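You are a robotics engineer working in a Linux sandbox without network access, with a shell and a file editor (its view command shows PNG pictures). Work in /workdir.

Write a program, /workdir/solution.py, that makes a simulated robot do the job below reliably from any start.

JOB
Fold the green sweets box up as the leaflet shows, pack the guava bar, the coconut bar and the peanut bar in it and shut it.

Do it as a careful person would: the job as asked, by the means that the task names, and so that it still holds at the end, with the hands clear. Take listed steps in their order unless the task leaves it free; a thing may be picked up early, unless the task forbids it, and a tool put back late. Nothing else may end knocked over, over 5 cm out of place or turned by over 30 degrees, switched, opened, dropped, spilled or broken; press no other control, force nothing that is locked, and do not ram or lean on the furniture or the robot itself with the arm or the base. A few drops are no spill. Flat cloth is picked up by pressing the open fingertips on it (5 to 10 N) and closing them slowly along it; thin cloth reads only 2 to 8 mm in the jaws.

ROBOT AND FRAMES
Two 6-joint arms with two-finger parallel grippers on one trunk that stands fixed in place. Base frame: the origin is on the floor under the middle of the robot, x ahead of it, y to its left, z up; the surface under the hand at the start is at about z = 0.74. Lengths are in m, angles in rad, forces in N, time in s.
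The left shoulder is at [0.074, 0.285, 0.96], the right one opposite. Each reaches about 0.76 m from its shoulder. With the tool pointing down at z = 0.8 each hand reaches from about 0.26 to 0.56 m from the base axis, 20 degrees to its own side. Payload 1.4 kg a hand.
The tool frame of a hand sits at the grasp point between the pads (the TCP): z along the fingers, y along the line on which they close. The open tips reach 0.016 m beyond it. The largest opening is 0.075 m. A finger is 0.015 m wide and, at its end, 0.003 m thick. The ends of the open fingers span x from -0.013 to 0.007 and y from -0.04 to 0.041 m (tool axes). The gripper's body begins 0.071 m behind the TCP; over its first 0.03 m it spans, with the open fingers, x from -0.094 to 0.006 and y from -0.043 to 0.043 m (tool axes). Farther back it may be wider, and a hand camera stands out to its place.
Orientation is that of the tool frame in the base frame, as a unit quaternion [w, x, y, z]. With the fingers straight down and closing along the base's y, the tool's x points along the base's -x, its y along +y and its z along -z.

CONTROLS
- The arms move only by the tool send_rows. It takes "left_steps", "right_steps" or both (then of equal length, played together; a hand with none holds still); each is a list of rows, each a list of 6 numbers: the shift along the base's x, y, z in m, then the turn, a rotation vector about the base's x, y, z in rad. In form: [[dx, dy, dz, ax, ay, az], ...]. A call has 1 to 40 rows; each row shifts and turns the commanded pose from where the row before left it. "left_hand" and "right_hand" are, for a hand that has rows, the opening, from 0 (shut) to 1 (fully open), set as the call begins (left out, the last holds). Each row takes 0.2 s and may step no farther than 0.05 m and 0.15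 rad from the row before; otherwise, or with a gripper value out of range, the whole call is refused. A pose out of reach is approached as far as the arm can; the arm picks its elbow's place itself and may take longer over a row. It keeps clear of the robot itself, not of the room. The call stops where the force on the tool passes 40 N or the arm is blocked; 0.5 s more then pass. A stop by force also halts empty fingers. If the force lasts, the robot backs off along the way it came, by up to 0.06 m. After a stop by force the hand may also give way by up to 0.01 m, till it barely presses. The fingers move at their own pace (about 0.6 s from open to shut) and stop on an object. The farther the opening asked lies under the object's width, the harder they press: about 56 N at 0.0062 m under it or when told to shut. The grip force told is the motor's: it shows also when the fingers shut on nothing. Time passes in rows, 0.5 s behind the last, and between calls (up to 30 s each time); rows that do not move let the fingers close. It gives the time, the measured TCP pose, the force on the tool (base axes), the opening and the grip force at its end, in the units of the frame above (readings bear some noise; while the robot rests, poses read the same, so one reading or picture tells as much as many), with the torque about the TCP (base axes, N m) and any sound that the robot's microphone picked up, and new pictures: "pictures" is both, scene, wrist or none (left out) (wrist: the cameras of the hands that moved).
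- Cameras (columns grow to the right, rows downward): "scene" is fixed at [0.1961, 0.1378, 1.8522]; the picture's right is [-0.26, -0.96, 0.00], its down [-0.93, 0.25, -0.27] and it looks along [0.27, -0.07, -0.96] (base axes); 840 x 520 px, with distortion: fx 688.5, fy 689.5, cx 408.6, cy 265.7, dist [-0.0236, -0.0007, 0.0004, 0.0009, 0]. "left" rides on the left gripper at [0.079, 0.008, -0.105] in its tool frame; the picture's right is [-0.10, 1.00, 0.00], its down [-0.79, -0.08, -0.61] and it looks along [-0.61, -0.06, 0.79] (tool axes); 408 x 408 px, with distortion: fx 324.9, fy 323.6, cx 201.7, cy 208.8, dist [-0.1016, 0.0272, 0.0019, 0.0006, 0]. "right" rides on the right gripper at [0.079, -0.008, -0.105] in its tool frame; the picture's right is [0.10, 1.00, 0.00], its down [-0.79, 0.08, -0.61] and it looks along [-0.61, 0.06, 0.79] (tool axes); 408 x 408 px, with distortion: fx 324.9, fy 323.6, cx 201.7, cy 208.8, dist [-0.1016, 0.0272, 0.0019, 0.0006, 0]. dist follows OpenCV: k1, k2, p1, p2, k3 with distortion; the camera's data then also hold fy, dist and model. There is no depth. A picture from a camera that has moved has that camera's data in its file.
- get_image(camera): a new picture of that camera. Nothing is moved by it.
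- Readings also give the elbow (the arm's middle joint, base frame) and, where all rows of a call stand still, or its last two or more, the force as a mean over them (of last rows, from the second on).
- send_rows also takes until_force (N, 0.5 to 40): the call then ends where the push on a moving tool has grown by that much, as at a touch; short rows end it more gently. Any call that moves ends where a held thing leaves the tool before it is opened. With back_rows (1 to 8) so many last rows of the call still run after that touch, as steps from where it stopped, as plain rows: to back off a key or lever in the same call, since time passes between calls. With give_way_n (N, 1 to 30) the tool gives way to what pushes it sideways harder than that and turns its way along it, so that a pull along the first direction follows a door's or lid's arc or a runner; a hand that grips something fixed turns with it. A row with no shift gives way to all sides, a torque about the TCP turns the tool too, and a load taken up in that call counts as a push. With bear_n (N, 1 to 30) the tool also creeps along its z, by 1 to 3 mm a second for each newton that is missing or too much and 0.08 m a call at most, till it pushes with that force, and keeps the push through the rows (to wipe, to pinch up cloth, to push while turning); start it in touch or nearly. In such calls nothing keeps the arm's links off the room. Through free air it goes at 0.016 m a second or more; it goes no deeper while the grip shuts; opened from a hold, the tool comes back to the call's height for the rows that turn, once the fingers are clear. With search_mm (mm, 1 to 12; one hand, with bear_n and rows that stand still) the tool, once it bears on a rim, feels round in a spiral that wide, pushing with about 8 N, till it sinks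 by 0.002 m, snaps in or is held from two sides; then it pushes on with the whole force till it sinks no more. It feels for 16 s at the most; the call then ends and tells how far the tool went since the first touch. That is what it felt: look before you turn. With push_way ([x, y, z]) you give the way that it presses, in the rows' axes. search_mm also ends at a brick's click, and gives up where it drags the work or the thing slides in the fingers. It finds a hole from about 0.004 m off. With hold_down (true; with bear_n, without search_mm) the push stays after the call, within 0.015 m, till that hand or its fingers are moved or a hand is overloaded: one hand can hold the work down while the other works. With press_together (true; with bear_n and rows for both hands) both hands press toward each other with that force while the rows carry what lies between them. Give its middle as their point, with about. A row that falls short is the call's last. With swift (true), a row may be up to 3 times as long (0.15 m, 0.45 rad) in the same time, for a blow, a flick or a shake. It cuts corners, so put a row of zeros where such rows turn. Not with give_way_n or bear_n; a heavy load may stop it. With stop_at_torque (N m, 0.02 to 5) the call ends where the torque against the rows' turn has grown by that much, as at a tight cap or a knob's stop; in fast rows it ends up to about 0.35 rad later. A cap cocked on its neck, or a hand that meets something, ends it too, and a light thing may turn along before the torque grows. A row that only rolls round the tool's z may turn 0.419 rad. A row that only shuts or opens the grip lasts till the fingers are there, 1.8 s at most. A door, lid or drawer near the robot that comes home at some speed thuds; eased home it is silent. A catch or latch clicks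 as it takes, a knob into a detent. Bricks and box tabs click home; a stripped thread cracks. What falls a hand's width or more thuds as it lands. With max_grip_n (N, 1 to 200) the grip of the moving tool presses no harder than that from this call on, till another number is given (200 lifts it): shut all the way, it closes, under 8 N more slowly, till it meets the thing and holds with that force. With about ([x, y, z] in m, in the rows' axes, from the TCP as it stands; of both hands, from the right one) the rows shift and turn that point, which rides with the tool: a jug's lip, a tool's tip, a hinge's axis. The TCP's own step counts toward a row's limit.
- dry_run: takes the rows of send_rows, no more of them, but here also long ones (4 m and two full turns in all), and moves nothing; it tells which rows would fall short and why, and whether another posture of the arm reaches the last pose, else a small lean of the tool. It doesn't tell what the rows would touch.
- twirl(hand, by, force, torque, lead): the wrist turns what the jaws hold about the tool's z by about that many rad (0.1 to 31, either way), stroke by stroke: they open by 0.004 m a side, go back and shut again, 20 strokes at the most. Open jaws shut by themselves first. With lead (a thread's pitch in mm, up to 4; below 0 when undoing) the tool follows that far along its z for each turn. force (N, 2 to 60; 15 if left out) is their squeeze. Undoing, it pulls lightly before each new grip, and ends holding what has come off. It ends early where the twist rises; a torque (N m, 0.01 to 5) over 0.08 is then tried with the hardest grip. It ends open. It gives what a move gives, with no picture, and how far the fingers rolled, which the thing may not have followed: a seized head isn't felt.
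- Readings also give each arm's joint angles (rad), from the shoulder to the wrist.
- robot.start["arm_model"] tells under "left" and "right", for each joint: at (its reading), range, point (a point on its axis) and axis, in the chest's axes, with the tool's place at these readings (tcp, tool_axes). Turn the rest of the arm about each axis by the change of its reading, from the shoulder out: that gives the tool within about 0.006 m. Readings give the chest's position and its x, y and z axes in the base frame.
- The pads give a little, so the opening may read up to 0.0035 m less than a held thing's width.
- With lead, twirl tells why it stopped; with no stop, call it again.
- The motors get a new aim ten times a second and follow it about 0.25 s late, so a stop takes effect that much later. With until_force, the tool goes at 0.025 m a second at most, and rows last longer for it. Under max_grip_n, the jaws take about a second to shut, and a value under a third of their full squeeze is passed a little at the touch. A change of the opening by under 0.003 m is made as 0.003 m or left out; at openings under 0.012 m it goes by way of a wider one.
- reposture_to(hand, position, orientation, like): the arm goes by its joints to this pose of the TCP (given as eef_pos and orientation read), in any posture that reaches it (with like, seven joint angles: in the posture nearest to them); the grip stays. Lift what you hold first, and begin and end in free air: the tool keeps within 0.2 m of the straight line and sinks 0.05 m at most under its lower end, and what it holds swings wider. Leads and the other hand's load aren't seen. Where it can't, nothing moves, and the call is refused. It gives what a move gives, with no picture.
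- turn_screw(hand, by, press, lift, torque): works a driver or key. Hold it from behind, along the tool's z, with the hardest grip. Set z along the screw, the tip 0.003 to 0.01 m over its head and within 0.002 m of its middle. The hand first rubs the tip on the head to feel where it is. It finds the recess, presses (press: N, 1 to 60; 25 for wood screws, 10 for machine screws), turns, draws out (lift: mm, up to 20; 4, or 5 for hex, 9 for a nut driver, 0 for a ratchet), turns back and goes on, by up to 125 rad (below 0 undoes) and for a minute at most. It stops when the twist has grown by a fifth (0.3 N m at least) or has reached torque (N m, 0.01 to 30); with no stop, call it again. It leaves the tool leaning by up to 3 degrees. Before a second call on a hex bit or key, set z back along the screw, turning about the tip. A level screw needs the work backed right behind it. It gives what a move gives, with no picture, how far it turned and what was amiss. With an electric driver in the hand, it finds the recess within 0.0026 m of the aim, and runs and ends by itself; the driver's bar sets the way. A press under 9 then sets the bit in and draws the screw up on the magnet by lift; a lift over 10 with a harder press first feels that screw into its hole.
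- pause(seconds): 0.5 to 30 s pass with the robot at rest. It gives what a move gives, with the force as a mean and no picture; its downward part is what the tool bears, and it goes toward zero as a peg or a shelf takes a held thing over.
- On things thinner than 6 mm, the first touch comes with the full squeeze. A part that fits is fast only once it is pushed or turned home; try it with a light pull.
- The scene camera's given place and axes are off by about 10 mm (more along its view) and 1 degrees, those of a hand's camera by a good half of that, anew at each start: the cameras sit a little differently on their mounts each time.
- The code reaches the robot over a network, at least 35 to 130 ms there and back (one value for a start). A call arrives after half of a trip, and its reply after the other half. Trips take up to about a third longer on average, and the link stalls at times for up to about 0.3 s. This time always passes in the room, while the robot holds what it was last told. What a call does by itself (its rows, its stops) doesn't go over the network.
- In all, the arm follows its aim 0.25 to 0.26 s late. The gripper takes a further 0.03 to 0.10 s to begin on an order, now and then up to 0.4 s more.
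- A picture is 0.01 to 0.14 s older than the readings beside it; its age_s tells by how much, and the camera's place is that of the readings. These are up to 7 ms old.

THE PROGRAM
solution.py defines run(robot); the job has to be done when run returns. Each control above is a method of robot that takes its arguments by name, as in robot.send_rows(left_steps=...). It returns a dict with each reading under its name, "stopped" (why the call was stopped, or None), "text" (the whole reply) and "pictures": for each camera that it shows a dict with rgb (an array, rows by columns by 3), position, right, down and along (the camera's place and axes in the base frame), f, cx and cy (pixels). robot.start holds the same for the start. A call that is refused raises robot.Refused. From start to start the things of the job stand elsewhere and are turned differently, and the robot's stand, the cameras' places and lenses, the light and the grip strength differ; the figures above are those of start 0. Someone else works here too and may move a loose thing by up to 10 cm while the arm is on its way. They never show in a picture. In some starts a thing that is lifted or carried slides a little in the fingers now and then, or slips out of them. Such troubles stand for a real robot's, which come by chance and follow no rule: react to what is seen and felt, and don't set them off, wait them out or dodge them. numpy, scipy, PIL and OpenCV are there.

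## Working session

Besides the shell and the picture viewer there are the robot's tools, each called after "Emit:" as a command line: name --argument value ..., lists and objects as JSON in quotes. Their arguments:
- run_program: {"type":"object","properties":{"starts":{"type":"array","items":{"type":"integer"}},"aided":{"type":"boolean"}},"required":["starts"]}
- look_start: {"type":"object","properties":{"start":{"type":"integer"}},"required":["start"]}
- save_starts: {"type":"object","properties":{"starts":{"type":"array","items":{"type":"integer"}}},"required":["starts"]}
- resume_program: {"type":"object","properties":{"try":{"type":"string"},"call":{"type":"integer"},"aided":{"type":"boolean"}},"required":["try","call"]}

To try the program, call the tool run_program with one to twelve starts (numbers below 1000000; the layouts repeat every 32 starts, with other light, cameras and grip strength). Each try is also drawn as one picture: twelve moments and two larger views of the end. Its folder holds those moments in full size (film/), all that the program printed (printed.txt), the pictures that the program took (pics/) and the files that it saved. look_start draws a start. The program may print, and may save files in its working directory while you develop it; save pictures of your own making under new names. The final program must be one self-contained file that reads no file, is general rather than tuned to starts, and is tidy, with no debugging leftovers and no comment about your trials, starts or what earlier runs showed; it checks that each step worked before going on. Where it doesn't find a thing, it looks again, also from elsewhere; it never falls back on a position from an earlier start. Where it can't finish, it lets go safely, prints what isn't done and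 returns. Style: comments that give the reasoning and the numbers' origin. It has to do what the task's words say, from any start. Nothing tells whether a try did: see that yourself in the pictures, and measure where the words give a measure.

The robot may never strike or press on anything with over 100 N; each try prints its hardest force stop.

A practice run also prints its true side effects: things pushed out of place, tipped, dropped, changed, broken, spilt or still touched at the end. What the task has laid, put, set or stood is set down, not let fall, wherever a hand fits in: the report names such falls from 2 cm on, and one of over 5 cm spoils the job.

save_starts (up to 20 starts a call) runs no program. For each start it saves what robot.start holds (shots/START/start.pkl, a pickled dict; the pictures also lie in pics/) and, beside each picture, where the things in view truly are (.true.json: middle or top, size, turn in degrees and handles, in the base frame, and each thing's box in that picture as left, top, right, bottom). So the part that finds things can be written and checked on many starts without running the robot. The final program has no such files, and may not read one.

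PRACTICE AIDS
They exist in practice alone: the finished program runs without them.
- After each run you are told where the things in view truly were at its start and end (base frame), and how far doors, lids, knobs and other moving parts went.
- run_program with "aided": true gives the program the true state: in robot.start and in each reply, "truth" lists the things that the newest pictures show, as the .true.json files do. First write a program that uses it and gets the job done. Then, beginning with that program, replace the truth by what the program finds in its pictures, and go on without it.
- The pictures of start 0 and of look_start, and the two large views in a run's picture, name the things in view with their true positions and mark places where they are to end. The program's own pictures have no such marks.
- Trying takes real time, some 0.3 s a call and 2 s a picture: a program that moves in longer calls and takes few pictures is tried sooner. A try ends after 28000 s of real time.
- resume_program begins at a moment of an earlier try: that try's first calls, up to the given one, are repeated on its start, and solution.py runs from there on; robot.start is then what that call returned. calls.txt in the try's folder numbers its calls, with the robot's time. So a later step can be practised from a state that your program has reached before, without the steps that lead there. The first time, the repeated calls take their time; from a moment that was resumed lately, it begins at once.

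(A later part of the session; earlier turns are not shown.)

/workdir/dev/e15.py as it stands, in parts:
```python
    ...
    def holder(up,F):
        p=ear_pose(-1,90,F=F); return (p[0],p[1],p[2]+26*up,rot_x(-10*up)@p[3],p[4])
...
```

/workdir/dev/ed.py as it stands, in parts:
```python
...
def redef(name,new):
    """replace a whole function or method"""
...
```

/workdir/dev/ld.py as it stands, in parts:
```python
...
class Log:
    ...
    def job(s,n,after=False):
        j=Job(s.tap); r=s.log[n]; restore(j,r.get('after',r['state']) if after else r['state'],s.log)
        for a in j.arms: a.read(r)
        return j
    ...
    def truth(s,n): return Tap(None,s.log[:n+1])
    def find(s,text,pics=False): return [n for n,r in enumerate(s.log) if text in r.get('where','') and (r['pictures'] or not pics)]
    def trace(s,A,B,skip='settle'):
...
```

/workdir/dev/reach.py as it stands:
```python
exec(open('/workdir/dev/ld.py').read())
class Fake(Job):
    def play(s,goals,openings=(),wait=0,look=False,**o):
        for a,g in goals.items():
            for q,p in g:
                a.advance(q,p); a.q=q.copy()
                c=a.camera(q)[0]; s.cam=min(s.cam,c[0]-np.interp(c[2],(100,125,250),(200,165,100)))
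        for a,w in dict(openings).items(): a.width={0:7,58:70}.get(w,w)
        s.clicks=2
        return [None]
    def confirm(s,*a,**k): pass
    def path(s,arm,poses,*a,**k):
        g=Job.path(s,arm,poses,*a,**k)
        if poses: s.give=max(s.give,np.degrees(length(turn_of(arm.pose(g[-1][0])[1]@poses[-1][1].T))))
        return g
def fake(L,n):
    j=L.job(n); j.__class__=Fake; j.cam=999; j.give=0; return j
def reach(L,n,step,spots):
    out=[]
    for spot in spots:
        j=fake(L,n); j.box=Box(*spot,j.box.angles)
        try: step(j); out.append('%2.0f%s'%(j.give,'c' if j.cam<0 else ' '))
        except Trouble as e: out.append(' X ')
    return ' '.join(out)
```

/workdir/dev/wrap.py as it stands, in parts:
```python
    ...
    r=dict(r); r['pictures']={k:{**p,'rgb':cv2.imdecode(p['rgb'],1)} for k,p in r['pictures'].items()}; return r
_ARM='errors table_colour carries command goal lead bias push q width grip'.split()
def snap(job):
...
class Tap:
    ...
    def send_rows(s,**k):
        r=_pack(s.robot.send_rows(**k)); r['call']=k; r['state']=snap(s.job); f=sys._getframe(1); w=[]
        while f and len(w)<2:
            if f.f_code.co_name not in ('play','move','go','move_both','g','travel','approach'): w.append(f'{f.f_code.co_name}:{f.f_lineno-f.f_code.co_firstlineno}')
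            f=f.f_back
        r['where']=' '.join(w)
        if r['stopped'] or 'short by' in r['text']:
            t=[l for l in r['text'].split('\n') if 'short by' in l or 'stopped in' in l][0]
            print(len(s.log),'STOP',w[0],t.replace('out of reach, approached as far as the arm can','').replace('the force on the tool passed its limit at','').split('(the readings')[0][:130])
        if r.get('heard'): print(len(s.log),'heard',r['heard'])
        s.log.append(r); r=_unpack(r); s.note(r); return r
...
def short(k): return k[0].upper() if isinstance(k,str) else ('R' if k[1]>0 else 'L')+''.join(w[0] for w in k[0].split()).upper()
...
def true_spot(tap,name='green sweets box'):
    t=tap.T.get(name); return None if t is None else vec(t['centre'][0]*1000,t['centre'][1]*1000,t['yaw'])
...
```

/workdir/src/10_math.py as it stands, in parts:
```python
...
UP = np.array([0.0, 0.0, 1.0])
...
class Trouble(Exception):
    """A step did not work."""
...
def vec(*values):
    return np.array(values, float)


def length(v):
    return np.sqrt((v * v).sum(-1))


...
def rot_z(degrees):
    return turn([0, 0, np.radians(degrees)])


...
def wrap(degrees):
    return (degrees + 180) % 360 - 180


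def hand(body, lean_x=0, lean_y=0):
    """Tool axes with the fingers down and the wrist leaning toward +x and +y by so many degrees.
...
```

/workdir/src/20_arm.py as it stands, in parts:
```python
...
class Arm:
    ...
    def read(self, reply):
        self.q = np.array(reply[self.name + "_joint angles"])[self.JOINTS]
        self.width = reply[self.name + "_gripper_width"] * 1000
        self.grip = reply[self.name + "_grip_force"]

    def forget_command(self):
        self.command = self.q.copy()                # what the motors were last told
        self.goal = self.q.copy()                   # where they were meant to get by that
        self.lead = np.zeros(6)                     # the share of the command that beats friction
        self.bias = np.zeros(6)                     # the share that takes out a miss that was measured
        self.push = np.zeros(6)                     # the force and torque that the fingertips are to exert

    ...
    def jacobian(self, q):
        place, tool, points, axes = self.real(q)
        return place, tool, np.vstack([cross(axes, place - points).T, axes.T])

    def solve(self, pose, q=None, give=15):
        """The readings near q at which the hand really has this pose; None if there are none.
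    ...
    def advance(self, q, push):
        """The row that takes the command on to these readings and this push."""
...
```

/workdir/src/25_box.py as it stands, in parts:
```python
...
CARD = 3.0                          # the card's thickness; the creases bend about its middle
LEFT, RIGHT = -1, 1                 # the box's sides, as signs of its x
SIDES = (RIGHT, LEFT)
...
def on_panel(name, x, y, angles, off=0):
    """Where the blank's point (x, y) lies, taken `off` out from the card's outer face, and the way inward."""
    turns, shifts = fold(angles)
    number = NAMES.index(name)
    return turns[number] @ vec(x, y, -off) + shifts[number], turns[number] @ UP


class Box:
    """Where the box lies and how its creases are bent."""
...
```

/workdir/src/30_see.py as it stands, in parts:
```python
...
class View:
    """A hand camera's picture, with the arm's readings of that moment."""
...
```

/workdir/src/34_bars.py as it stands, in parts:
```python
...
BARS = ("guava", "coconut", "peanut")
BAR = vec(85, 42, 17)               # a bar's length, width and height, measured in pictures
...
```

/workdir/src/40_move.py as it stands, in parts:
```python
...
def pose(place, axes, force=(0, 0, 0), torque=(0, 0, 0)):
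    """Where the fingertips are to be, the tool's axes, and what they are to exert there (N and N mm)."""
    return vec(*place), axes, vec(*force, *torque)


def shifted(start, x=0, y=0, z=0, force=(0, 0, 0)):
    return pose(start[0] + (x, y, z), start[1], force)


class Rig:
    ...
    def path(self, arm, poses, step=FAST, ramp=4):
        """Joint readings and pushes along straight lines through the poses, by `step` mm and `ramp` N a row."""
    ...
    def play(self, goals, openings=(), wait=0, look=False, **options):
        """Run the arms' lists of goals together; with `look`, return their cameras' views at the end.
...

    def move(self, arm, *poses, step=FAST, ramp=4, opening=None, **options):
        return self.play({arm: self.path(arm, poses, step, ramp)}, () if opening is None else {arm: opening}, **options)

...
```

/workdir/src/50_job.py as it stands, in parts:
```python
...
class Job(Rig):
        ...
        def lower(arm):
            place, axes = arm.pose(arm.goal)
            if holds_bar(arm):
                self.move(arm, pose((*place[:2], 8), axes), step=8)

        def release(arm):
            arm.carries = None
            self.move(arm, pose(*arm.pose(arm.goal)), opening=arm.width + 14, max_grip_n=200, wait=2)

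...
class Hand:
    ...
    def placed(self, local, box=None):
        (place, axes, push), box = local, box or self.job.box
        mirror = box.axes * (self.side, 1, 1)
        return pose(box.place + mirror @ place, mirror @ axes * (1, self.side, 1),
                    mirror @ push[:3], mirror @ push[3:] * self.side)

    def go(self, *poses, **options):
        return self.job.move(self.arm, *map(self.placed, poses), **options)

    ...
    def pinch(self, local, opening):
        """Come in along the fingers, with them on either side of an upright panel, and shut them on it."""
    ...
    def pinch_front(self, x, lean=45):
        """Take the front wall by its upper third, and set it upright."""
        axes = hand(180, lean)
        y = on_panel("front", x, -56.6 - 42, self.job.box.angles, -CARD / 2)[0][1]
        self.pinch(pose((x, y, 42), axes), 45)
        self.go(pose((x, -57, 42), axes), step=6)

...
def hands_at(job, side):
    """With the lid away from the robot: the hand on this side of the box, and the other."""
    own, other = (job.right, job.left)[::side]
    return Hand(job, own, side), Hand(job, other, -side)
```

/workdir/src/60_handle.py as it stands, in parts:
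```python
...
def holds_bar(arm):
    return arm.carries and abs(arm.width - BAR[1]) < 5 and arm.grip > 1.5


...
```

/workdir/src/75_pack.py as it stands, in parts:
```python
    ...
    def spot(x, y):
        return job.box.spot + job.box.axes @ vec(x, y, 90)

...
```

```bash
cd /workdir; dev/x <<'E'
np.set_printoptions(precision=1)
for run in ('064_start45','064_start58','064_start52','064_start67','064_start49','064_start55','063_start1','063_start35','063_start51','063_start53'):
    L=Log(run)
    for n in (L.find('fold_wing:16')[0],len(L.log)-1):
        T=L.truth(n); b=Box(*true_spot(T))
        print(run,n,*[f"{name[0]}{((np.array(T.T[name+' bar']['centre'])*1000-[0,0,740]-b.place)@b.axes).round()} y{wrap(2*(T.T[name+' bar']['yaw']-b.spot[2]-90))/2:.0f} t{T.T[name+' bar']['tilt']:.0f}" for name in BARS])
print(BAR)
E
```

```text
064_start45 449 g[-26.   6.  12.] y-1 t0 c[29.  1. 12.] y-1 t0 p[  6. -12.  29.] y0 t2
064_start45 625 g[-28.  11.  11.] y0 t0 c[29. 13. 11.] y0 t0 p[ 8. -1. 28.] y7 t0
064_start58 423 g[-26.   1.  12.] y2 t0 c[28.  3. 12.] y1 t0 p[  0. -11.  29.] y4 t1
064_start58 509 g[-29.  12.  11.] y0 t0 c[28. 12. 11.] y0 t0 p[ -4. -25.  43.] y0 t57
064_start52 418 g[-28.   2.  12.] y-1 t0 c[30. -1. 12.] y2 t0 p[  4. -10.  29.] y8 t0
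064_start52 607 g[-28.   3.  11.] y-1 t0 c[34. -6. 11.] y1 t0 p[11. -3. 28.] y0 t0
064_start67 448 g[-27.   6.  12.] y-1 t0 c[29. -2. 12.] y0 t0 p[  5. -11.  29.] y3 t1
064_start67 546 g[-29.   6.  11.] y0 t0 c[26. -2. 11.] y1 t0 p[ 6. -2. 28.] y1 t0
064_start49 429 g[-27.   7.  11.] y0 t0 c[28. -2. 11.] y-1 t0 p[ 8. 12. 28.] y1 t0
064_start49 532 g[-27.   6.  11.] y0 t0 c[28. -2. 11.] y0 t0 p[ 6. 12. 28.] y0 t0
064_start55 414 g[-27.   5.  12.] y0 t0 c[28. -0. 12.] y0 t0 p[ 1. 10. 29.] y0 t0
064_start55 503 g[-28.   5.  11.] y0 t0 c[27.  0. 11.] y0 t0 p[ 1. 10. 28.] y1 t0
063_start1 416 g[-30.   5.  12.] y-2 t0 c[26.  2. 12.] y0 t0 p[ -2. -10.  29.] y2 t0
063_start1 518 g[-30.   5.  11.] y-1 t0 c[26.  2. 11.] y1 t0 p[-2. -2. 28.] y2 t0
063_start35 444 g[-30.   8.  11.] y-4 t0 c[28. -3. 11.] y-1 t0 p[ 7.  7. 28.] y1 t0
063_start35 545 g[-29.   3.  11.] y-2 t0 c[28. -4. 11.] y0 t0 p[ 0.  0. 28.] y1 t0
063_start51 423 g[-28.   6.  11.] y0 t0 c[27.  4. 11.] y0 t0 p[ -1. -10.  28.] y4 t0
063_start51 523 g[-29.   7.  11.] y0 t0 c[26.  5. 11.] y1 t0 p[-3. -2. 28.] y3 t0
063_start53 489 g[-24.   9.  12.] y-1 t0 c[29. -1. 12.] y1 t0 p[ 5. -9. 29.] y6 t0
063_start53 590 g[-26.   9.  11.] y-1 t0 c[29. -1. 11.] y2 t0 p[-7. -2. 28.] y2 t0
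[85. 42. 17.]
```

```bash
cd /workdir; dev/x <<'E'
L=Log('064_start55')
a=L.find('raise_walls')
L.trace(a[0],a[-1]+2)
E
grep -h "raise walls" runs/063*/full.txt runs/064*/full.txt; grep -i -m3 "ear" runs/064_start55/printed.txt | cut -c1-300
```

```text
136 hold_down:2 R -1,33,30 g 0,35,28 F -1,1,1 w0 box 389,12,-178,1,0  
137 hold_down:2 R -2,34,30 g 0,35,28 F 1,-1,1 w0  
138 settle:10 R -1,34,29 g 0,35,28 F -0,0,1 w0  
139 hold_down:3 R 0,37,1 g -0,35,1 F 0,1,23 w0  
140 raise_walls:19 L 31,-136,50 g 30,-135,50 F -1,-1,1 w0  
141 raise_walls:19 L 33,-135,49 g 30,-135,50 F 1,0,0 w0  
142 settle:10 L 31,-135,49 g 30,-135,50 F 1,1,1 w0  
143 raise_walls:20 L 29,-130,10 g 30,-130,10 F 2,1,1 w0  
144 raise_walls:22 L 28,-111,2 g 30,-107,4 F 2,-2,2 w0  
145 raise_walls:23 L 27,-26,22 g 30,-22,8 F 2,-8,19 w0 F146 RFE-24 LFE-24  
146 lift_off:2 R -2,30,44 g 1,33,41 F 1,1,-2 w0 F149 RFE-31 LFE-31 box 389,6,-178,0,0  
147 raise_walls:32 R -4,301,37 g -0,300,37 F 2,-2,0 w0  
148 raise_walls:32 R 0,299,35 g 0,300,37 F -5,2,-2 w0  
150 settle:10 R 0,299,37 g 0,300,37 F 0,-0,-1 w0  
151 raise_walls:33 R -3,301,8 g 0,300,5 F 3,-2,1 w0  
152 raise_walls:34 R -1,276,5 g 0,274,3 F -2,2,-1 w0  
153 raise_walls:36 R 0,61,216 g 0,60,213 F -1,2,-1 w0 B75 L12 T26 RFE-34 LFE-34  
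154 raise_walls:38 R -1,53,64 g 0,60,51 F 1,3,2 w0 B93 L1 T20  
155 raise_walls:39 R -1,13,46 g -0,25,40 F 3,3,3 w0 B135  
156 raise_walls:40 L 27,-23,21 g 30,-22,8 F 2,-7,13 w0 RFE-37 LFE-37  
157 raise_walls:41 R -1,5,38 g -0,13,31 F 1,6,12 w0 F152 B145 L-13 RFE-44 RBE-20 LFE-44 LBE-20  
158 raise_walls:42 R -3,78,51 g -0,78,49 F -0,-0,1 w0 B83 L0 RFE-48 RBE-6 LFE-48 LBE-6  
159 raise_walls:43 R -3,261,151 g 0,260,150 F -0,0,-1 w0 RFE-51 LFE-51  
160 raise_walls:44 L 27,-110,81 g 30,-110,80 F 1,0,-1 w0 F92 RFE-26 LFE-26 box 389,-8,-176,0,0  
161 look:10 L 81,-173,194 g 83,-173,190 F -2,0,0 w75 R 96,180,193 g 97,179,190 F -1,-1,0 w74  
162 survey:4 L 74,-190,202 g 75,-190,200 F 0,-0,-2 w75 R 103,163,203 g 104,161,200 F -0,1,-1 w74  
raise walls 158 t464 354,-63,-175 d-15,-8,-1 F89 B81 RFE-15 RBE-7 LFE-15 LBE-7
raise walls 168 t560 358,-45,-173 d-7,-5,-2 F90 B81 RFE-19 LFE-19
raise walls 127 t432 389,-29,-175 d-4,-1,0 F89 B82 RFE-15 RBE-8 LFE-15 LBE-8
(462/77) raise walls 137 t383 389,-12,-178 d9,-7,-2 F89 B82 RFE-15 RBE-8 LFE-15 LBE-8
raise walls 164 t426 389,-3,-176 d-8,3,1 F90 B80 RFE-17 LFE-17
raise walls 186 t513 348,-55,-176 d13,2,0 F90 B82 RFE-18 RBE-8 LFE-18 LBE-8
raise walls 137 t414 383,-5,-179 d-5,-1,0 F92 B80 RFE-24 LFE-24
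raise walls 143 t421 387,-3,-180 d6,-3,0 F92 B82 RFE-27 RBE-7 LFE-27 LBE-7
raise walls 125 t346 387,-7,-176 d-7,2,1 F95 B82 RFE-37 RBE-7 LFE-37 LBE-7
raise walls 161 t412 391,-3,-175 d2,5,1 F92 B82 RFE-26 RBE-6 LFE-26 LBE-6
raise walls 126 t359 386,6,-174 d-5,10,2 F91 B82 RFE-24 RBE-6 LFE-24 LBE-6
raise walls 156 t417 359,-19,-179 d-7,-4,-2 F94 B83 RFE-32 RBE-7 LFE-32 LBE-7
```

```bash
cd /workdir; dev/x <<'E'
np.set_printoptions(precision=1)
for run in ('064_start45','064_start58','064_start67','064_start55'):
    L=Log(run); print(run)
    a=L.find('pick_up')
    e=L.find('fold_wing:16')[0]
    s=[n for n in a if n<e][-1]-8
    last=None
    for n in range(s,len(L.log)):
        r=L.log[n]
        if not any(t['name']=='peanut bar' for t in r.get('truth',[])): continue
        T=L.truth(n); b=Box(*true_spot(T)); j=L.job(n); t=T.T['peanut bar']
        p=np.array(t['centre'])*1000-[0,0,740]
        loc=(p-b.place)@b.axes
        arm=min(j.arms,key=lambda a:length(a.pose()[0]-p))
        hp=arm.pose()[0]; d=j.box.place-b.place
        if n<e-14 or last is None or length(loc-last)>2: print(n,r['where'].split()[0],'bar',loc,'tilt%.0f'%t['tilt'],arm.name,'bar-hand',(p-hp+d)@b.axes,'w%.0f'%arm.width); last=loc
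E
```

```text
064_start45
411 pick_up:12 bar [-411.8   97.8    8. ] tilt0 left bar-hand [ 11.    5.8 -61.8] w68
412 pick_up:13 bar [-411.8   97.8    8. ] tilt0 left bar-hand [ 15.6   3.7 -23.6] w68
413 settle:10 bar [-411.8   97.8    8. ] tilt0 left bar-hand [ 11.8   5.6 -22.7] w68
414 settle:10 bar [-411.8   97.8    8. ] tilt0 left bar-hand [ 12.1   3.  -24.8] w68
415 settle:10 bar [-411.8   97.8    8. ] tilt0 left bar-hand [ 11.1   4.  -23.7] w68
416 pick_up:15 bar [-411.8   97.8    8. ] tilt0 left bar-hand [ 11.1   4.  -23.7] w68
417 pick_up:16 bar [-411.8   97.8    8. ] tilt0 left bar-hand [13.7  5.9  1.7] w68
418 pick_up:17 bar [-412.8   98.8    8. ] tilt0 left bar-hand [13.2  8.1  2.5] w42
419 pick_up:20 bar [-412.8   99.8   36. ] tilt0 left bar-hand [12.5  7.4  2.1] w42
420 carry:12 bar [-146.    -3.5   32. ] tilt3 left bar-hand [ 0.3 12.4  0.5] w42
421 pack:12 bar [-145.    -3.5   87. ] tilt3 left bar-hand [ 0.4 12.   0.3] w42
422 pack:14 bar [10.   0.2 77. ] tilt3 left bar-hand [ 1.4 10.3 -1.2] w42
423 settle:10 bar [ 5.9  4.1 77. ] tilt2 left bar-hand [ 2.  10.9 -1.7] w42
424 settle:10 bar [ 0.9  3.  74. ] tilt2 left bar-hand [ 0.4 11.1 -2. ] w42
425 settle:10 bar [ 1.9  4.  79. ] tilt2 left bar-hand [ 0.1 11.  -2.1] w42
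426 put_down:1 bar [ 3.9  7.1 41. ] tilt1 left bar-hand [ 1.7 11.3 -0.6] w42
427 settle:10 bar [ 2.9  7.1 39. ] tilt1 left bar-hand [ 2.  11.2 -0.4] w42
428 put_down:3 bar [ 4.8 10.1 29. ] tilt0 left bar-hand [ 1.4 10.7 -0.3] w42
429 put_down:6 bar [ 4.8 10.1 28. ] tilt0 left bar-hand [ 1.6 10.9 -0.5] w50
430 put_down:7 bar [ 4.8 10.1 28. ] tilt0 left bar-hand [  1.    9.7 -72.1] w50
431 look:10 bar [ 4.8 10.1 28. ] tilt0 right bar-hand [-224.7   96.1 -165. ] w75
432 survey:4 bar [ 4.8 10.1 28. ] tilt0 right bar-hand [-224.9   96.1 -175.2] w75
433 survey:7 bar [ 4.8 10.1 28. ] tilt0 left bar-hand [ 121.4  156.1 -225. ] w75
434 survey:7 bar [ 4.8 10.1 28. ] tilt0 left bar-hand [ 376.9  163.2 -225. ] w75
446 pinch:7 bar [  6.4 -11.8  29. ] tilt2 left bar-hand [ 12.8  44.1 -15.1] w2
465 let_go:3 bar [ 8.1 -4.9 28. ] tilt0 left bar-hand [ 10.8  48.5 -17. ] w31
490 pinch:7 bar [  7.4 -12.7  28. ] tilt0 right bar-hand [ -1.   42.7 -15.3] w2
511 let_go:3 bar [ 7.2 -6.8 28. ] tilt0 right bar-hand [  3.5  47.9 -16.2] w31
512 let_go:4 bar [  8.4 -10.7  28. ] tilt0 right bar-hand [-47.1  49.7 -63.5] w31
532 settle:10 bar [  8.4 -12.7  29. ] tilt1 right bar-hand [  4.9  44.2 -12.1] w2
545 let_go:3 bar [ 7.2 -6.8 28. ] tilt0 right bar-hand [  5.6  48.9 -15.7] w31
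546 let_go:4 bar [ 9.3 -7.7 28. ] tilt0 right bar-hand [-45.8  54.3 -61.2] w31
556 pinch:5 bar [ 6.2 -6.8 28. ] tilt0 right bar-hand [ -0.3  48.5 -16.1] w45
561 pinch:7 bar [  6.6 -11.7  29. ] tilt0 right bar-hand [  0.2  44.8 -14.7] w2
579 let_go:3 bar [ 6.  -0.7 28. ] tilt0 right bar-hand [  5.5  55.3 -15.4] w30
580 let_go:4 bar [ 8.3 -4.6 28. ] tilt0 right bar-hand [-49.6  58.9 -57.8] w30
591 pinch:7 bar [  9.8 -11.3  29. ] tilt0 right bar-hand [  2.   44.4 -14.2] w2
616 release:2 bar [ 9.2 -4.7 28. ] tilt0 right bar-hand [-17.   71.1  14.2] w16
617 draw_back:3 bar [ 7.8 -2.6 28. ] tilt0 right bar-hand [-60.6 102.3 -18.2] w16
064_start58
381 survey:7 bar [-293.9  175.2    8. ] tilt0 left bar-hand [  96.1  240.7 -247.9] w75
382 survey:7 bar [-293.9  175.2    8. ] tilt0 left bar-hand [-154.4  214.9 -247.6] w75
383 rest:4 bar [-293.9  175.2    8. ] tilt0 left bar-hand [-154.5  214.7 -247.8] w75
384 pick_up:12 bar [-293.9  175.2    8. ] tilt0 left bar-hand [  6.9  17.2 -63.3] w68
385 pick_up:13 bar [-293.9  175.2    8. ] tilt0 left bar-hand [  7.1  15.6 -24.4] w68
386 pick_up:15 bar [-293.9  175.2    8. ] tilt0 left bar-hand [  7.3  16.1 -24.3] w68
387 pick_up:16 bar [-293.9  175.2    8. ] tilt0 left bar-hand [ 1.4 17.7 -1.8] w68
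388 pick_up:17 bar [-294.9  175.1    8. ] tilt0 left bar-hand [-0.1 18.7  1.4] w42
389 pick_up:20 bar [-294.8  174.1   33. ] tilt0 left bar-hand [ 0.5 18.9  0.3] w42
390 carry:12 bar [-149.1   -6.6   33. ] tilt1 left bar-hand [ 0.1 16.3 -1.1] w42
391 pack:12 bar [-147.3   -4.4   87. ] tilt0 left bar-hand [ 0.6 17.  -0.7] w42
392 pack:14 bar [ 1.7  3.2 80. ] tilt1 left bar-hand [ 1.7 11.1 -0.4] w42
393 settle:10 bar [ 2.3  7.3 81. ] tilt1 left bar-hand [ 1.  12.4 -0.6] w42
394 put_down:1 bar [-0.8  8.  38. ] tilt1 left bar-hand [ 0.7 12.7 -0.3] w42
395 settle:10 bar [-1.8  7.9 34. ] tilt1 left bar-hand [-0.1 12.6 -1.9] w42
396 settle:10 bar [-0.8  8.  35. ] tilt1 left bar-hand [ 0.5 12.4 -1. ] w42
397 settle:10 bar [-0.9  9.  35. ] tilt1 left bar-hand [ 0.4 12.  -2.5] w42
398 settle:10 bar [ 0.9 10.2 37. ] tilt1 left bar-hand [ 0.2 12.1 -2.2] w42
399 put_down:3 bar [ 1.8 11.3 29. ] tilt1 left bar-hand [ 0.7 13.  -0.8] w42
400 put_down:6 bar [ 1.8 11.3 28. ] tilt0 left bar-hand [ 0.  12.9 -2. ] w50
401 put_down:7 bar [ 1.8 11.3 28. ] tilt0 left bar-hand [ -1.7  10.1 -76.5] w50
402 look:10 bar [ 1.8 11.3 28. ] tilt0 right bar-hand [-239.1   76.4 -166.7] w75
403 survey:4 bar [ 1.8 11.3 28. ] tilt0 right bar-hand [-240.4   76.8 -176.3] w75
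404 survey:7 bar [ 1.8 11.3 28. ] tilt0 right bar-hand [-104.5  156.7 -229.3] w75
405 survey:7 bar [ 1.8 11.3 28. ] tilt0 right bar-hand [-351.2  132.7 -228.7] w75
406 survey:7 bar [ 1.8 11.3 28. ] tilt0 right bar-hand [-338.9    2.6 -228.2] w75
407 survey:7 bar [ 1.8 11.3 28. ] tilt0 right bar-hand [ -90.    28.2 -228.7] w75
408 pinch:3 bar [ 1.8 11.3 28. ] tilt0 left bar-hand [ 101.3   68.  -110. ] w45
420 pinch:7 bar [  0.2 -11.   29. ] tilt1 left bar-hand [  7.   45.2 -13.8] w2
435 let_go:3 bar [ 2.   0.2 28. ] tilt0 left bar-hand [  5.5  56.4 -15.2] w30
436 let_go:4 bar [ 0.1 -1.  28. ] tilt0 left bar-hand [ 57.1  63.1 -60.9] w30
444 pinch:5 bar [-2.  -0.2 28. ] tilt0 right bar-hand [-11.6  55.5 -15.5] w45
449 pinch:7 bar [ -2.7 -12.4  29. ] tilt1 right bar-hand [-11.5  42.5 -14.1] w2
461 release:2 bar [ -3.  -28.3  45. ] tilt66 right bar-hand [-31.7  49.6  32.4] w17
462 draw_back:3 bar [ -4. -25.  43.] tilt57 right bar-hand [-83.3  81.   -0.9] w17
064_start67
404 rest:4 bar [-447.3  -41.8    8. ] tilt0 left bar-hand [-316.9  -31.1 -247.3] w75
405 pick_up:12 bar [-447.3  -41.8    8. ] tilt0 left bar-hand [ -0.1  -0.6 -59.1] w68
406 pick_up:13 bar [-447.3  -41.8    8. ] tilt0 left bar-hand [ -0.4   3.  -23.5] w68
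407 settle:10 bar [-447.3  -41.8    8. ] tilt0 left bar-hand [  0.    3.2 -21.2] w68
408 settle:10 bar [-447.3  -41.8    8. ] tilt0 left bar-hand [  2.7  -1.9 -24.2] w68
409 pick_up:15 bar [-447.3  -41.8    8. ] tilt0 left bar-hand [  2.7  -1.9 -24.2] w68
410 pick_up:16 bar [-447.3  -41.8    8. ] tilt0 left bar-hand [ 4.3  0.2 -0.8] w68
411 pick_up:17 bar [-448.4  -40.8    8. ] tilt0 left bar-hand [ 3.1  1.5 -0.3] w42
412 pick_up:20 bar [-450.4  -39.9   39. ] tilt1 left bar-hand [2.9 1.1 0.1] w42
413 carry:12 bar [-146.9   -5.6   37. ] tilt1 left bar-hand [-0.7  5.9 -0.5] w42
414 pack:12 bar [-145.9   -5.5   91. ] tilt1 left bar-hand [-0.7  6.2  0.1] w42
415 pack:14 bar [ 9.   0.2 82. ] tilt1 left bar-hand [ 0.6  7.  -0.8] w42
416 settle:10 bar [ 7.   2.1 82. ] tilt1 left bar-hand [ 1.4  7.  -0.3] w42
417 settle:10 bar [ 5.9  3.1 81. ] tilt1 left bar-hand [ 0.5  7.9 -1.7] w42
418 settle:10 bar [ 3.   0.1 78. ] tilt2 left bar-hand [ 1.2  7.7 -0.4] w42
419 settle:10 bar [ 3.   0.1 77. ] tilt2 left bar-hand [ 1.4  7.2 -1.7] w42
420 put_down:1 bar [ 1.  2. 38.] tilt2 left bar-hand [ 0.1  7.9 -1. ] w42
421 settle:10 bar [-0.  2. 36.] tilt2 left bar-hand [-0.6  9.  -0.8] w42
422 settle:10 bar [ 1.9  4.  36. ] tilt2 left bar-hand [-0.3  7.9 -1.5] w42
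423 settle:10 bar [ 2.9  5.1 37. ] tilt1 left bar-hand [-0.6  8.  -1.6] w42
424 put_down:3 bar [ 5.9  8.1 29. ] tilt0 left bar-hand [0.2 8.8 0.1] w42
425 put_down:6 bar [ 5.9  8.1 28. ] tilt0 left bar-hand [-0.5  7.5 -1. ] w50
426 put_down:7 bar [ 5.9  8.1 28. ] tilt0 left bar-hand [ -0.8   6.2 -74.7] w50
427 look:10 bar [ 5.9  8.1 28. ] tilt0 left bar-hand [ 226.4   96.  -168.6] w75
428 survey:4 bar [ 5.9  8.1 28. ] tilt0 right bar-hand [-223.4   97.4 -171.4] w75
429 survey:7 bar [ 5.9  8.1 28. ] tilt0 right bar-hand [ -95.3  145.9 -226.7] w75
430 survey:7 bar [ 5.9  8.1 28. ] tilt0 right bar-hand [-342.9  141.1 -226.1] w75
431 survey:7 bar [ 5.9  8.1 28. ] tilt0 right bar-hand [-339.9    9.5 -226.6] w75
432 survey:7 bar [ 5.9  8.1 28. ] tilt0 right bar-hand [ -92.5   16.1 -228.6] w75
433 pinch:3 bar [ 5.9  8.1 28. ] tilt0 left bar-hand [ 107.6   58.2 -110.5] w45
445 pinch:7 bar [  5.2 -10.9  29. ] tilt1 left bar-hand [ 14.   43.9 -14.4] w3
461 let_go:3 bar [ 7.   1.1 28. ] tilt0 left bar-hand [ 17.3  57.2 -15.4] w30
475 pinch:7 bar [  5.4 -11.8  29. ] tilt0 right bar-hand [ -1.   42.6 -14.3] w3
493 let_go:3 bar [ 6.  -0.8 28. ] tilt0 right bar-hand [  3.   54.2 -15.8] w30
064_start55
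379 survey:7 bar [-343.4   79.2    8. ] tilt0 left bar-hand [-226.9  118.3 -250.4] w75
380 rest:4 bar [-343.4   79.2    8. ] tilt0 left bar-hand [-227.   118.  -249.9] w75
381 pick_up:12 bar [-343.4   79.2    8. ] tilt0 left bar-hand [  3.7  12.7 -59.9] w68
382 pick_up:13 bar [-343.4   79.2    8. ] tilt0 left bar-hand [  3.5  12.  -24.7] w68
383 settle:10 bar [-343.4   79.2    8. ] tilt0 left bar-hand [  4.4  13.6 -23. ] w68
384 pick_up:15 bar [-343.4   79.2    8. ] tilt0 left bar-hand [  4.4  13.6 -23. ] w68
385 pick_up:16 bar [-343.4   79.2    8. ] tilt0 left bar-hand [ 5.  17.2 -0.6] w68
386 pick_up:17 bar [-346.4   80.     8. ] tilt0 left bar-hand [ 1.9 18.9  0.2] w42
387 pick_up:20 bar [-345.4   79.1   35. ] tilt0 left bar-hand [ 2.8 17.8 -0.3] w42
388 carry:12 bar [-151.1   -4.5   33. ] tilt1 left bar-hand [-1.5 15.7 -2.2] w42
389 pack:12 bar [-149.2   -2.4   85. ] tilt1 left bar-hand [ 0.1 15.8 -2.1] w42
390 pack:14 bar [ 2.6  6.2 80. ] tilt1 left bar-hand [ 1.8 12.5 -2.6] w42
391 put_down:1 bar [-0.7 10.  38. ] tilt1 left bar-hand [ 0.9 13.5 -2.2] w42
392 settle:10 bar [ 0.3 10.  38. ] tilt1 left bar-hand [ 0.6 12.1 -2.6] w42
393 put_down:3 bar [ 2.2 12.2 29. ] tilt0 left bar-hand [ 1.3 13.1 -1.1] w42
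394 put_down:6 bar [ 2.2 12.2 28. ] tilt0 left bar-hand [ 0.8 12.4 -1.7] w50
395 put_down:7 bar [ 2.2 12.2 28. ] tilt0 left bar-hand [  0.5  11.4 -70.7] w50
396 look:10 bar [ 2.2 12.2 28. ] tilt0 right bar-hand [-232.2   84.5 -165.4] w75
397 survey:4 bar [ 2.2 12.2 28. ] tilt0 right bar-hand [-233.    83.  -175.1] w75
398 survey:7 bar [ 2.2 12.2 28. ] tilt0 right bar-hand [-118.4  163.  -228.1] w75
399 survey:7 bar [ 2.2 12.2 28. ] tilt0 right bar-hand [-368.9  147.5 -225.5] w75
411 pinch:7 bar [ 1.3 10.1 28. ] tilt0 left bar-hand [  9.8  65.7 -15.4] w2
```

```bash
cd /workdir; dev/x <<'E'
np.set_printoptions(precision=2)
L=Log('064_start58'); j=L.job(451)
print(j.box.spot)
for side in SIDES:
  w,h=hands_at(j,side)
  def on_wing(angle, out, lid, body, lean=50,fw=0,off=3):
    place, inward = on_panel(("wing", RIGHT), 72.1 + out, 171.4, {"back": 90, "lid": lid, ("wing", RIGHT): angle}, off)
    return pose(place + rot_z(body) @ vec(0, 29, 0), rot_z(body) @ hand(0, lean))
  w.arm.limits[1,3]=2
  for body in (15,8,0):
   for lean in (50,40):
    o=on_wing(0,70,-4,body,lean,off=18)
    ks=[pose((175, 0, 130), o[1]), pose((165, o[0][1] - 10, 110), o[1]),on_wing(0,44,-4,body,lean,off=14),on_wing(0,44,-2,body,lean),on_wing(20,44,10,body,lean)]
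    print(side,body,lean,[None if (q:=w.arm.solve(w.placed(k)[:2])) is None else tuple(q[[2,3,4]].round(2).tolist()) for k in ks])
print(o[0])
E
sed -n 1,80p src/10_math.py
```

```text
[403.7   -9.46 -94.51]
1 15 50 [(1.75, 1.1, 0.75), (1.12, 1.32, 0.74), (1.13, 1.2, 0.7), (1.23, 1.14, 0.7), (1.43, 1.03, 0.7)]
1 15 40 [(1.8, 1.03, 0.89), (1.2, 1.22, 0.89), (1.17, 1.15, 0.87), (1.27, 1.1, 0.87), (1.46, 1.0, 0.87)]
1 8 50 [(1.9, 0.93, 0.72), (1.35, 1.09, 0.71), (1.36, 0.96, 0.69), (1.45, 0.91, 0.69), (1.62, 0.82, 0.69)]
1 8 40 [(1.92, 0.9, 0.87), (1.38, 1.05, 0.87), (1.36, 0.97, 0.86), (1.45, 0.93, 0.86), (1.62, 0.84, 0.86)]
1 0 50 [(2.06, 0.72, 0.69), (1.58, 0.82, 0.69), (1.59, 0.69, 0.69), (1.67, 0.65, 0.69), (1.82, 0.57, 0.69)]
1 0 40 [(2.06, 0.74, 0.86), (1.57, 0.85, 0.86), (1.56, 0.77, 0.87), (1.63, 0.73, 0.87), (1.78, 0.65, 0.87)]
-1 15 50 [(1.41, 1.25, 0.71), None, (0.23, 1.65, 0.66), (0.1, 1.77, 0.66), (0.1, 1.88, 0.68)]
-1 15 40 [(1.48, 1.15, 0.85), (0.58, 1.5, 0.84), (0.1, 1.69, 0.82), (0.1, 1.75, 0.82), None]
-1 8 50 [(1.58, 1.08, 0.67), (0.83, 1.34, 0.66), (0.89, 1.2, 0.63), (1.03, 1.14, 0.63), None]
-1 8 40 [(1.63, 1.01, 0.82), (0.1, 1.78, 0.83), (0.93, 1.17, 0.8), (1.06, 1.11, 0.8), None]
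-1 0 50 [(1.77, 0.86, 0.64), (1.17, 1.03, 0.63), (0.1, 1.75, 0.63), (1.32, 0.85, 0.62), (1.5, 0.75, 0.62)]
-1 0 40 [None, None, (1.2, 0.93, 0.8), (1.3, 0.88, 0.8), None]
[142.1  108.68 114.81]
import re
from contextlib import suppress
from functools import cached_property
from typing import NamedTuple

import cv2
import numpy as np
from scipy import ndimage
from scipy.optimize import least_squares, minimize
from scipy.spatial.transform import Rotation

TABLE = 740.0                       # height of the table's top, from the task's sheet
UP = np.array([0.0, 0.0, 1.0])
DOWN = np.diag([-1.0, 1.0, -1.0])   # the tool with its fingers down, closing along y


class Trouble(Exception):
    """A step did not work."""


# ---------------------------------------------------------------- small geometry

def vec(*values):
    return np.array(values, float)


def length(v):
    return np.sqrt((v * v).sum(-1))


def unit(v):
    return v / (length(v)[..., None] + 1e-12)


def cross(a, b):
    return np.stack([a[..., 1] * b[..., 2] - a[..., 2] * b[..., 1],
                     a[..., 2] * b[..., 0] - a[..., 0] * b[..., 2],
                     a[..., 0] * b[..., 1] - a[..., 1] * b[..., 0]], -1)


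def turn(rotvec):
    return cv2.Rodrigues(np.asarray(rotvec, float))[0]


def turn_of(matrix):
    return Rotation.from_matrix(matrix).as_rotvec()


def rot_x(degrees):
    return turn([np.radians(degrees), 0, 0])


def rot_z(degrees):
    return turn([0, 0, np.radians(degrees)])


def heading(v):
    return np.degrees(np.arctan2(v[1], v[0]))


def wrap(degrees):
    return (degrees + 180) % 360 - 180


def hand(body, lean_x=0, lean_y=0):
    """Tool axes with the fingers down and the wrist leaning toward +x and +y by so many degrees.

    Each finger is a fin with one straight edge. Its slanted edge and the gripper's body point toward
    the heading `body`; the camera is on the other side and looks that way.
    """
    return turn(np.radians([-lean_y, lean_x, 0])) @ rot_z(body) @ DOWN


def hand_angles(axes):
    """The arguments of `hand` that give these tool axes."""
    back = -axes[:, 2]
    lean = unit(back[:2]) * np.degrees(np.arccos(np.clip(back[2], -1, 1)))
    return vec(heading(-(turn(np.radians([lean[1], -lean[0], 0])) @ axes)[:, 0]), *lean)
```

```bash
cd /workdir; dev/e <<'E'
rep('''        self.bias = np.zeros(6)                     # the share that takes out a miss that was measured
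''','')
rep('''        self.goal, self.push, self.command = q, push, q + self.lead + self.bias
        if push.any():
            self.command += self.jacobian(q)[2].T @ push / self.STIFFNESS
''','''        bend = self.jacobian(q)[2].T @ push / self.STIFFNESS if push.any() else 0
        self.goal, self.push = q, push
        self.command = np.clip(q + self.lead + bend, *(self.limits + [[-0.8 * self.SPARE], [0.8 * self.SPARE]]))
''')
rep('''            arm.bias = arm.bias + 0.6 * miss
''','''            # Rows are steps from the last command, so the next one makes up for what is taken off it here.
            arm.command = arm.command - 0.6 * miss
''')
redef('play','''    def play(self, goals, openings=(), wait=0, look=False, **options):
        """Run the arms' lists of goals together; with `look`, return their cameras' views at the end.

        An arm that is pressing on something takes part, so that it keeps its command.
        """
        goals = {arm: [(arm.goal, arm.push)] for arm in self.arms if arm.push.any()} | goals
        options |= {arm.name + "_hand": float(np.clip(width / 75, 0, 1)) for arm, width in dict(openings).items()}
        total, done = max(map(len, goals.values())) + wait + look, 0
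        while done < total:
            rows = []
            while done < total and len(rows) < 36:
                rows += split({arm: arm.advance(*path[min(done, len(path) - 1)]) for arm, path in goals.items()}, done)
                done += 1
            reply, ended = self.send(rows, **options, **({"pictures": "wrist"} if look and done == total else {}))
            done = done if ended is None else ended
        return [View(arm, reply["pictures"][arm.name]) for arm in goals] if look else None
''')
E
grep -n "def play" -B3 -A22 src/40_move.py | head -5; grep -h "short by\|stopped in" runs/0[3-6]*/full.txt runs/0[3-6]*/printed.txt 2>/dev/null | sed 's/[0-9.]\+/N/g' | sed 's/^N STOP [a-z_]*:N//' | sort | uniq -c | sort -rn | head -20
```

```text
41-            here = there
42-        return goals[1:] or goals
43-
44:    def play(self, goals, openings=(), wait=0, look=False, **options):
45-        """Run the arms' lists of goals together; with `look`, return their cameras' views at the end.
     19 N STOP ['left hand out of reach, approached as far as the arm can: row N (row N: the arm would meet the other arm; short by N m and N rad)']
      8 N N N,N,-N right hand would fall short: row N, N (row N: joint N at its end (N is at the shoulder); short by N m and N rad; no clear posture reaches the last pose from here)
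      7 stopped: None ["right hand out of reach, approached as far as the arm can: row N (row N: the arm would meet the robot's body; short by N m and N rad)"]
      7  left hand : row N (row N: the arm would meet the robot's body; short by N m and N rad)
      5 N N N,N,-N right hand would fall short: row N, N (row N: joint N at its end (N is at the shoulder); short by N m and N rad; no clear posture reaches the last pose from here; it does with the tool turned by 
      5 N -N N,N,-N right hand would fall short: row N, N (row N: joint N at its end (N is at the shoulder); short by N m and N rad; no clear posture reaches the last pose from here)
      5  stopped in row N (left hand): the held thing left the tool; the commanded pose is now the measured one
      5  left hand : row N (row N: joint N at its end (N is at the shoulder); short by N m and N rad)
      4  stopped in row N (right hand):  N N 
      3 stopped: None ['left hand out of reach, approached as far as the arm can: row N (row N: the arm would meet the other arm; short by N m and N rad)']
      3 N STOP ['stopped in row N (left hand): the force on the tool passed its limit at N N (the readings are from after the stop); the commanded pose is now the measured one']
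      3  stopped in row N (left hand):  N N 
      2 stopped: stopped in row N (left hand): the force on the tool passed its limit at N N (the readings are from after the stop); the commanded pose is now the measured one []
      2 N STOP ['stopped in row N (right hand): the force on the tool passed its limit at N N (the readings are from after the stop); the commanded pose is now the measured one']
      2 N N N,N,N right hand would fall short: row N (row N: joint N at its end (N is at the shoulder); short by N m and N rad; another posture of the arm reaches the last pose)
      2  stopped in row N (right hand): the held thing left the tool; the commanded pose is now the measured one
      1 stopped: stopped in row N (right hand): the held thing left the tool; the commanded pose is now the measured one []
      1 right hand would fall short: row N, N (row N: joint N at its end (N is at the shoulder); short by N m and N rad; no clear posture reaches the last pose from here) dict_keys(['stopped', 'text', 'right hand would fall short', 'truth', 'pictures'])
      1 left hand would fall short: row N (row N: the arm would meet the robot's body; short by N m and N rad; no clear posture reaches the last pose from here; it does with the tool turned by [-N, N, N] rad about the base axes)
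      1 N N N,N,-N right hand would fall short: row N (row N: joint N at its end (N is at the shoulder); short by N m and N rad; no clear posture reaches the last pose from here; it does with the tool turned by [-N
```

```bash
cd /workdir; python - <<'E'
import re
p='src/40_move.py'; s=open(p).read()
a=s.index('    def play(self'); b=s.index('    def move(self')
s=s[:a]+'''    def play(self, goals, openings=(), wait=0, look=False, **options):
        """Run the arms' lists of goals together; with `look`, return their cameras' views at the end.

        An arm that is pressing on something takes part, so that it keeps its command.
        """
        goals = {arm: [(arm.goal, arm.push)] for arm in self.arms if arm.push.any()} | goals
        options |= {arm.name + "_hand": float(np.clip(width / 75, 0, 1)) for arm, width in dict(openings).items()}
        total, done = max(map(len, goals.values())) + wait + look, 0
        while done < total:
            # Before the first row and after each: how many goals are done, and what the arms have been told.
            stages = [(done, {arm: (arm.goal, arm.push, arm.command) for arm in goals})]
            rows = {arm: [] for arm in goals}
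            while done < total and len(stages) <= 36:
                steps = {arm: arm.advance(*path[min(done, len(path) - 1)]) for arm, path in goals.items()}
                # A row may step 0.05 m and 0.15 rad.
                parts = int(max(max(length(row[:3]) / 0.048, length(row[3:]) / 0.145) for row in steps.values())) + 1
                done += 1
                for left in range(parts, 0, -1):
                    told = {arm: command + (arm.command - command) / left for arm, (*_, command) in stages[-1][1].items()}
                    stages.append((done, {arm: (arm.goal, arm.push, told[arm]) for arm in goals}))
                    for arm in goals:
                        rows[arm].append((steps[arm] / parts).tolist())
            call = {arm.name + "_steps": rows[arm] for arm in goals} | options
            reply, done = self.send(call | ({"pictures": "wrist"} if look and done == total else {}), stages)
        return [View(arm, reply["pictures"][arm.name]) for arm in goals] if look else None

    def send(self, call, stages):
        """Send rows, and keep track of the commands if the call ends early. Returns the reply and the goals done."""
        def end_at(row):
            done, told = stages[min(row, len(stages) - 1)]
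            for arm, state in told.items():
                arm.goal, arm.push, arm.command = state
            return done

        try:
            reply = self.robot.send_rows(**call)
        except self.robot.Refused as refusal:
            end_at(0)
            raise Trouble(f"a move was refused: {refusal}")
        for arm in self.arms:
            arm.read(reply)
        self.clicks += (reply.get("heard") or "").count("click")
        if reply["stopped"]:
            # After a stop, the robot takes the measured poses for its commands.
            done = end_at(int((re.findall(r"row (\\d+)", reply["stopped"]) or [1])[0]))
            for arm in stages[0][1]:
                arm.forget_command()
            # Card that springs out from between the fingers ends a call too; that does no harm.
            if "left the tool" not in reply["stopped"] or any(arm.carries for arm in stages[0][1]):
                raise Trouble("a hand was stopped on its way")
            return reply, done - 1
        if short := re.search(r"\\(row (\\d+):.*?short by ([\\d.]+) m and ([\\d.]+) rad", reply["text"]):
            # A row that falls short is the call's last. A few degrees alone do not matter.
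            done = end_at(int(short[1]))
            if float(short[2]) > 0.002 or float(short[3]) > 0.08:
                raise Trouble("a hand could not get where it was sent")
            return reply, done
        return reply, stages[-1][0]

'''+s[b:]
open(p,'w').write(s)
E
sed -i "s/command goal lead bias push/command goal lead push/" dev/wrap.py
sed -i "s/not in ('play','move'/not in ('send','play','move'/" dev/wrap.py
dev/e <<'E'
rep('''        def release(arm):
            arm.carries = None
            self.move(arm, pose(*arm.pose(arm.goal)), opening=arm.width + 14, max_grip_n=200, wait=2)
''','''        def release(arm):
            arm.carries = None
            self.move(arm, opening=arm.width + 14, max_grip_n=200, wait=2)
''')
rep('''        def lower(arm):
            place, axes = arm.pose(arm.goal)
            if holds_bar(arm):
                self.move(arm, pose((*place[:2], 8), axes), step=8)
''','''        def ease(arm):
            place, axes = arm.pose(arm.goal)
            self.move(arm, pose((*place[:2], 8) if holds_bar(arm) else place, axes), step=8)
''')
rep('(lower, release, draw_back','(ease, release, draw_back')
rep('''        axes = hand(180, lean)
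        y = on_panel("front", x, -56.6 - 42, self.job.box.angles, -CARD / 2)[0][1]
        self.pinch(pose((x, y, 42), axes), 45)
        self.go(pose((x, -57, 42), axes), step=6)
''','''        axes, height = hand(180, lean), 50 if self.job.packed else 42      # two layers of bars are 37 mm high
        y = on_panel("front", x, -56.6 - height, self.job.box.angles, -CARD / 2)[0][1]
        self.pinch(pose((x, y, height), axes), 45)
        self.go(pose((x, -57, height), axes), step=6)
        return pose((x, -57, height), axes)
''')
rep('''"""Take the front wall by its upper third, and set it upright."""''','''"""Take the front wall by its upper third, and set it upright. Returns the hand's pose."""''')
rep('''    holder.pinch_front(20, lean=20)
    held = pose((20, -57, 42), hand(180, 20))
''','''    held = holder.pinch_front(20, lean=20)
''')
rep('''    holder.pinch_front(28)
    held, low = pose(*holder.arm.pose(holder.arm.goal)), hand(90, 48, -10)
''','''    held, low = holder.pinch_front(28), hand(90, 48, -10)
''')
rep('''    job.move(holder.arm, shifted(held, z=30), step=10)''','''    holder.go(shifted(held, z=30), step=10)''')
rep('''    job.move(holder.arm, held, shifted(held, force=-12 * UP), step=8, wait=1)''','''    holder.go(held, shifted(held, force=-12 * UP), step=8, wait=1)''')
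rep('outside = on_wing(0, 70, -4, 15, off=18)','outside = on_wing(0, 70, -4, 8, off=18)')
rep('worker.go(on_wing(0, 44, -4, 15, off=14), step=25)','worker.go(on_wing(0, 44, -4, 8, off=14), step=25)')
rep('worker.go(on_wing(0, 44, -2, 15), on_wing(20, 44, 10, 15, 1.5), on_wing(45, 40, 11, 10, 2)','worker.go(on_wing(0, 44, -2, 10), on_wing(20, 44, 10, 12, 1.5), on_wing(45, 40, 11, 10, 2)')
E
grep -n "bias" src/* dev/wrap.py dev/hooks.py dev/ld.py dev/reach.py; cat dev/build.sh; nproc
```

```text
#!/bin/bash
# build.sh final | build.sh [extra.py]
cd /workdir
if [ "$1" = final ]; then cat src/*.py > solution.py; exit; fi
cat src/*.py $1 dev/wrap.py dev/hooks.py > solution.py
python -c "import ast;ast.parse(open('solution.py').read())"
2
```

```bash
cd /workdir; dev/x <<'E'
for d in sorted(glob.glob('runs/0[3-6]*/log.pkl')):
    try: lg=pickle.load(open(d,'rb'))
    except Exception: continue
    for n,r in enumerate(lg):
        if r.get('stopped') and 'state' in r and 'left_steps' in r['call'] and 'right_steps' in r['call']:
            P=[np.round(a['push'][:3]).tolist() for a in r['state']['arms']]
            print(d[5:17],n,r['stopped'][:60],P,'before',lg[n-1]['left_ft_force'],lg[n-1]['right_ft_force'],'after',r['left_ft_force'],r['right_ft_force'])
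E
```

```text
051_start15/ 434 stopped in row 20 (left hand): the force on the tool passed  [[0.0, 0.0, 0.0], [0.0, 0.0, -18.0]] before [1.4, -0.2, 0.9] [-1.1, -0.3, 22.0] after [-0.1, -0.6, 0.2] [0.6, 0.1, 0.8]
051_start15/ 540 stopped in row 3 (right hand): the force on the tool passed  [[0.0, 0.0, -12.0], [0.0, 0.0, 0.0]] before [-1.1, 0.9, 12.1] [-11.5, -3.7, 29.3] after [0.8, -0.8, 0.4] [2.3, 1.0, -1.6]
051_start15/ 650 stopped in row 2 (right hand): the force on the tool passed  [[0.0, 0.0, -12.0], [0.0, 0.0, 0.0]] before [-1.0, 1.5, 12.3] [-8.6, -4.3, 24.4] after [0.0, 0.5, 2.0] [0.8, 0.4, -0.7]
064_start45/ 246 stopped in row 5 (left hand): the force on the tool passed i [[0.0, 0.0, -12.0], [0.0, 0.0, 0.0]] before [1.9, -0.4, 7.7] [-1.7, 1.2, 3.3] after [0.2, -0.5, -0.1] [0.7, -0.1, -0.9]
```

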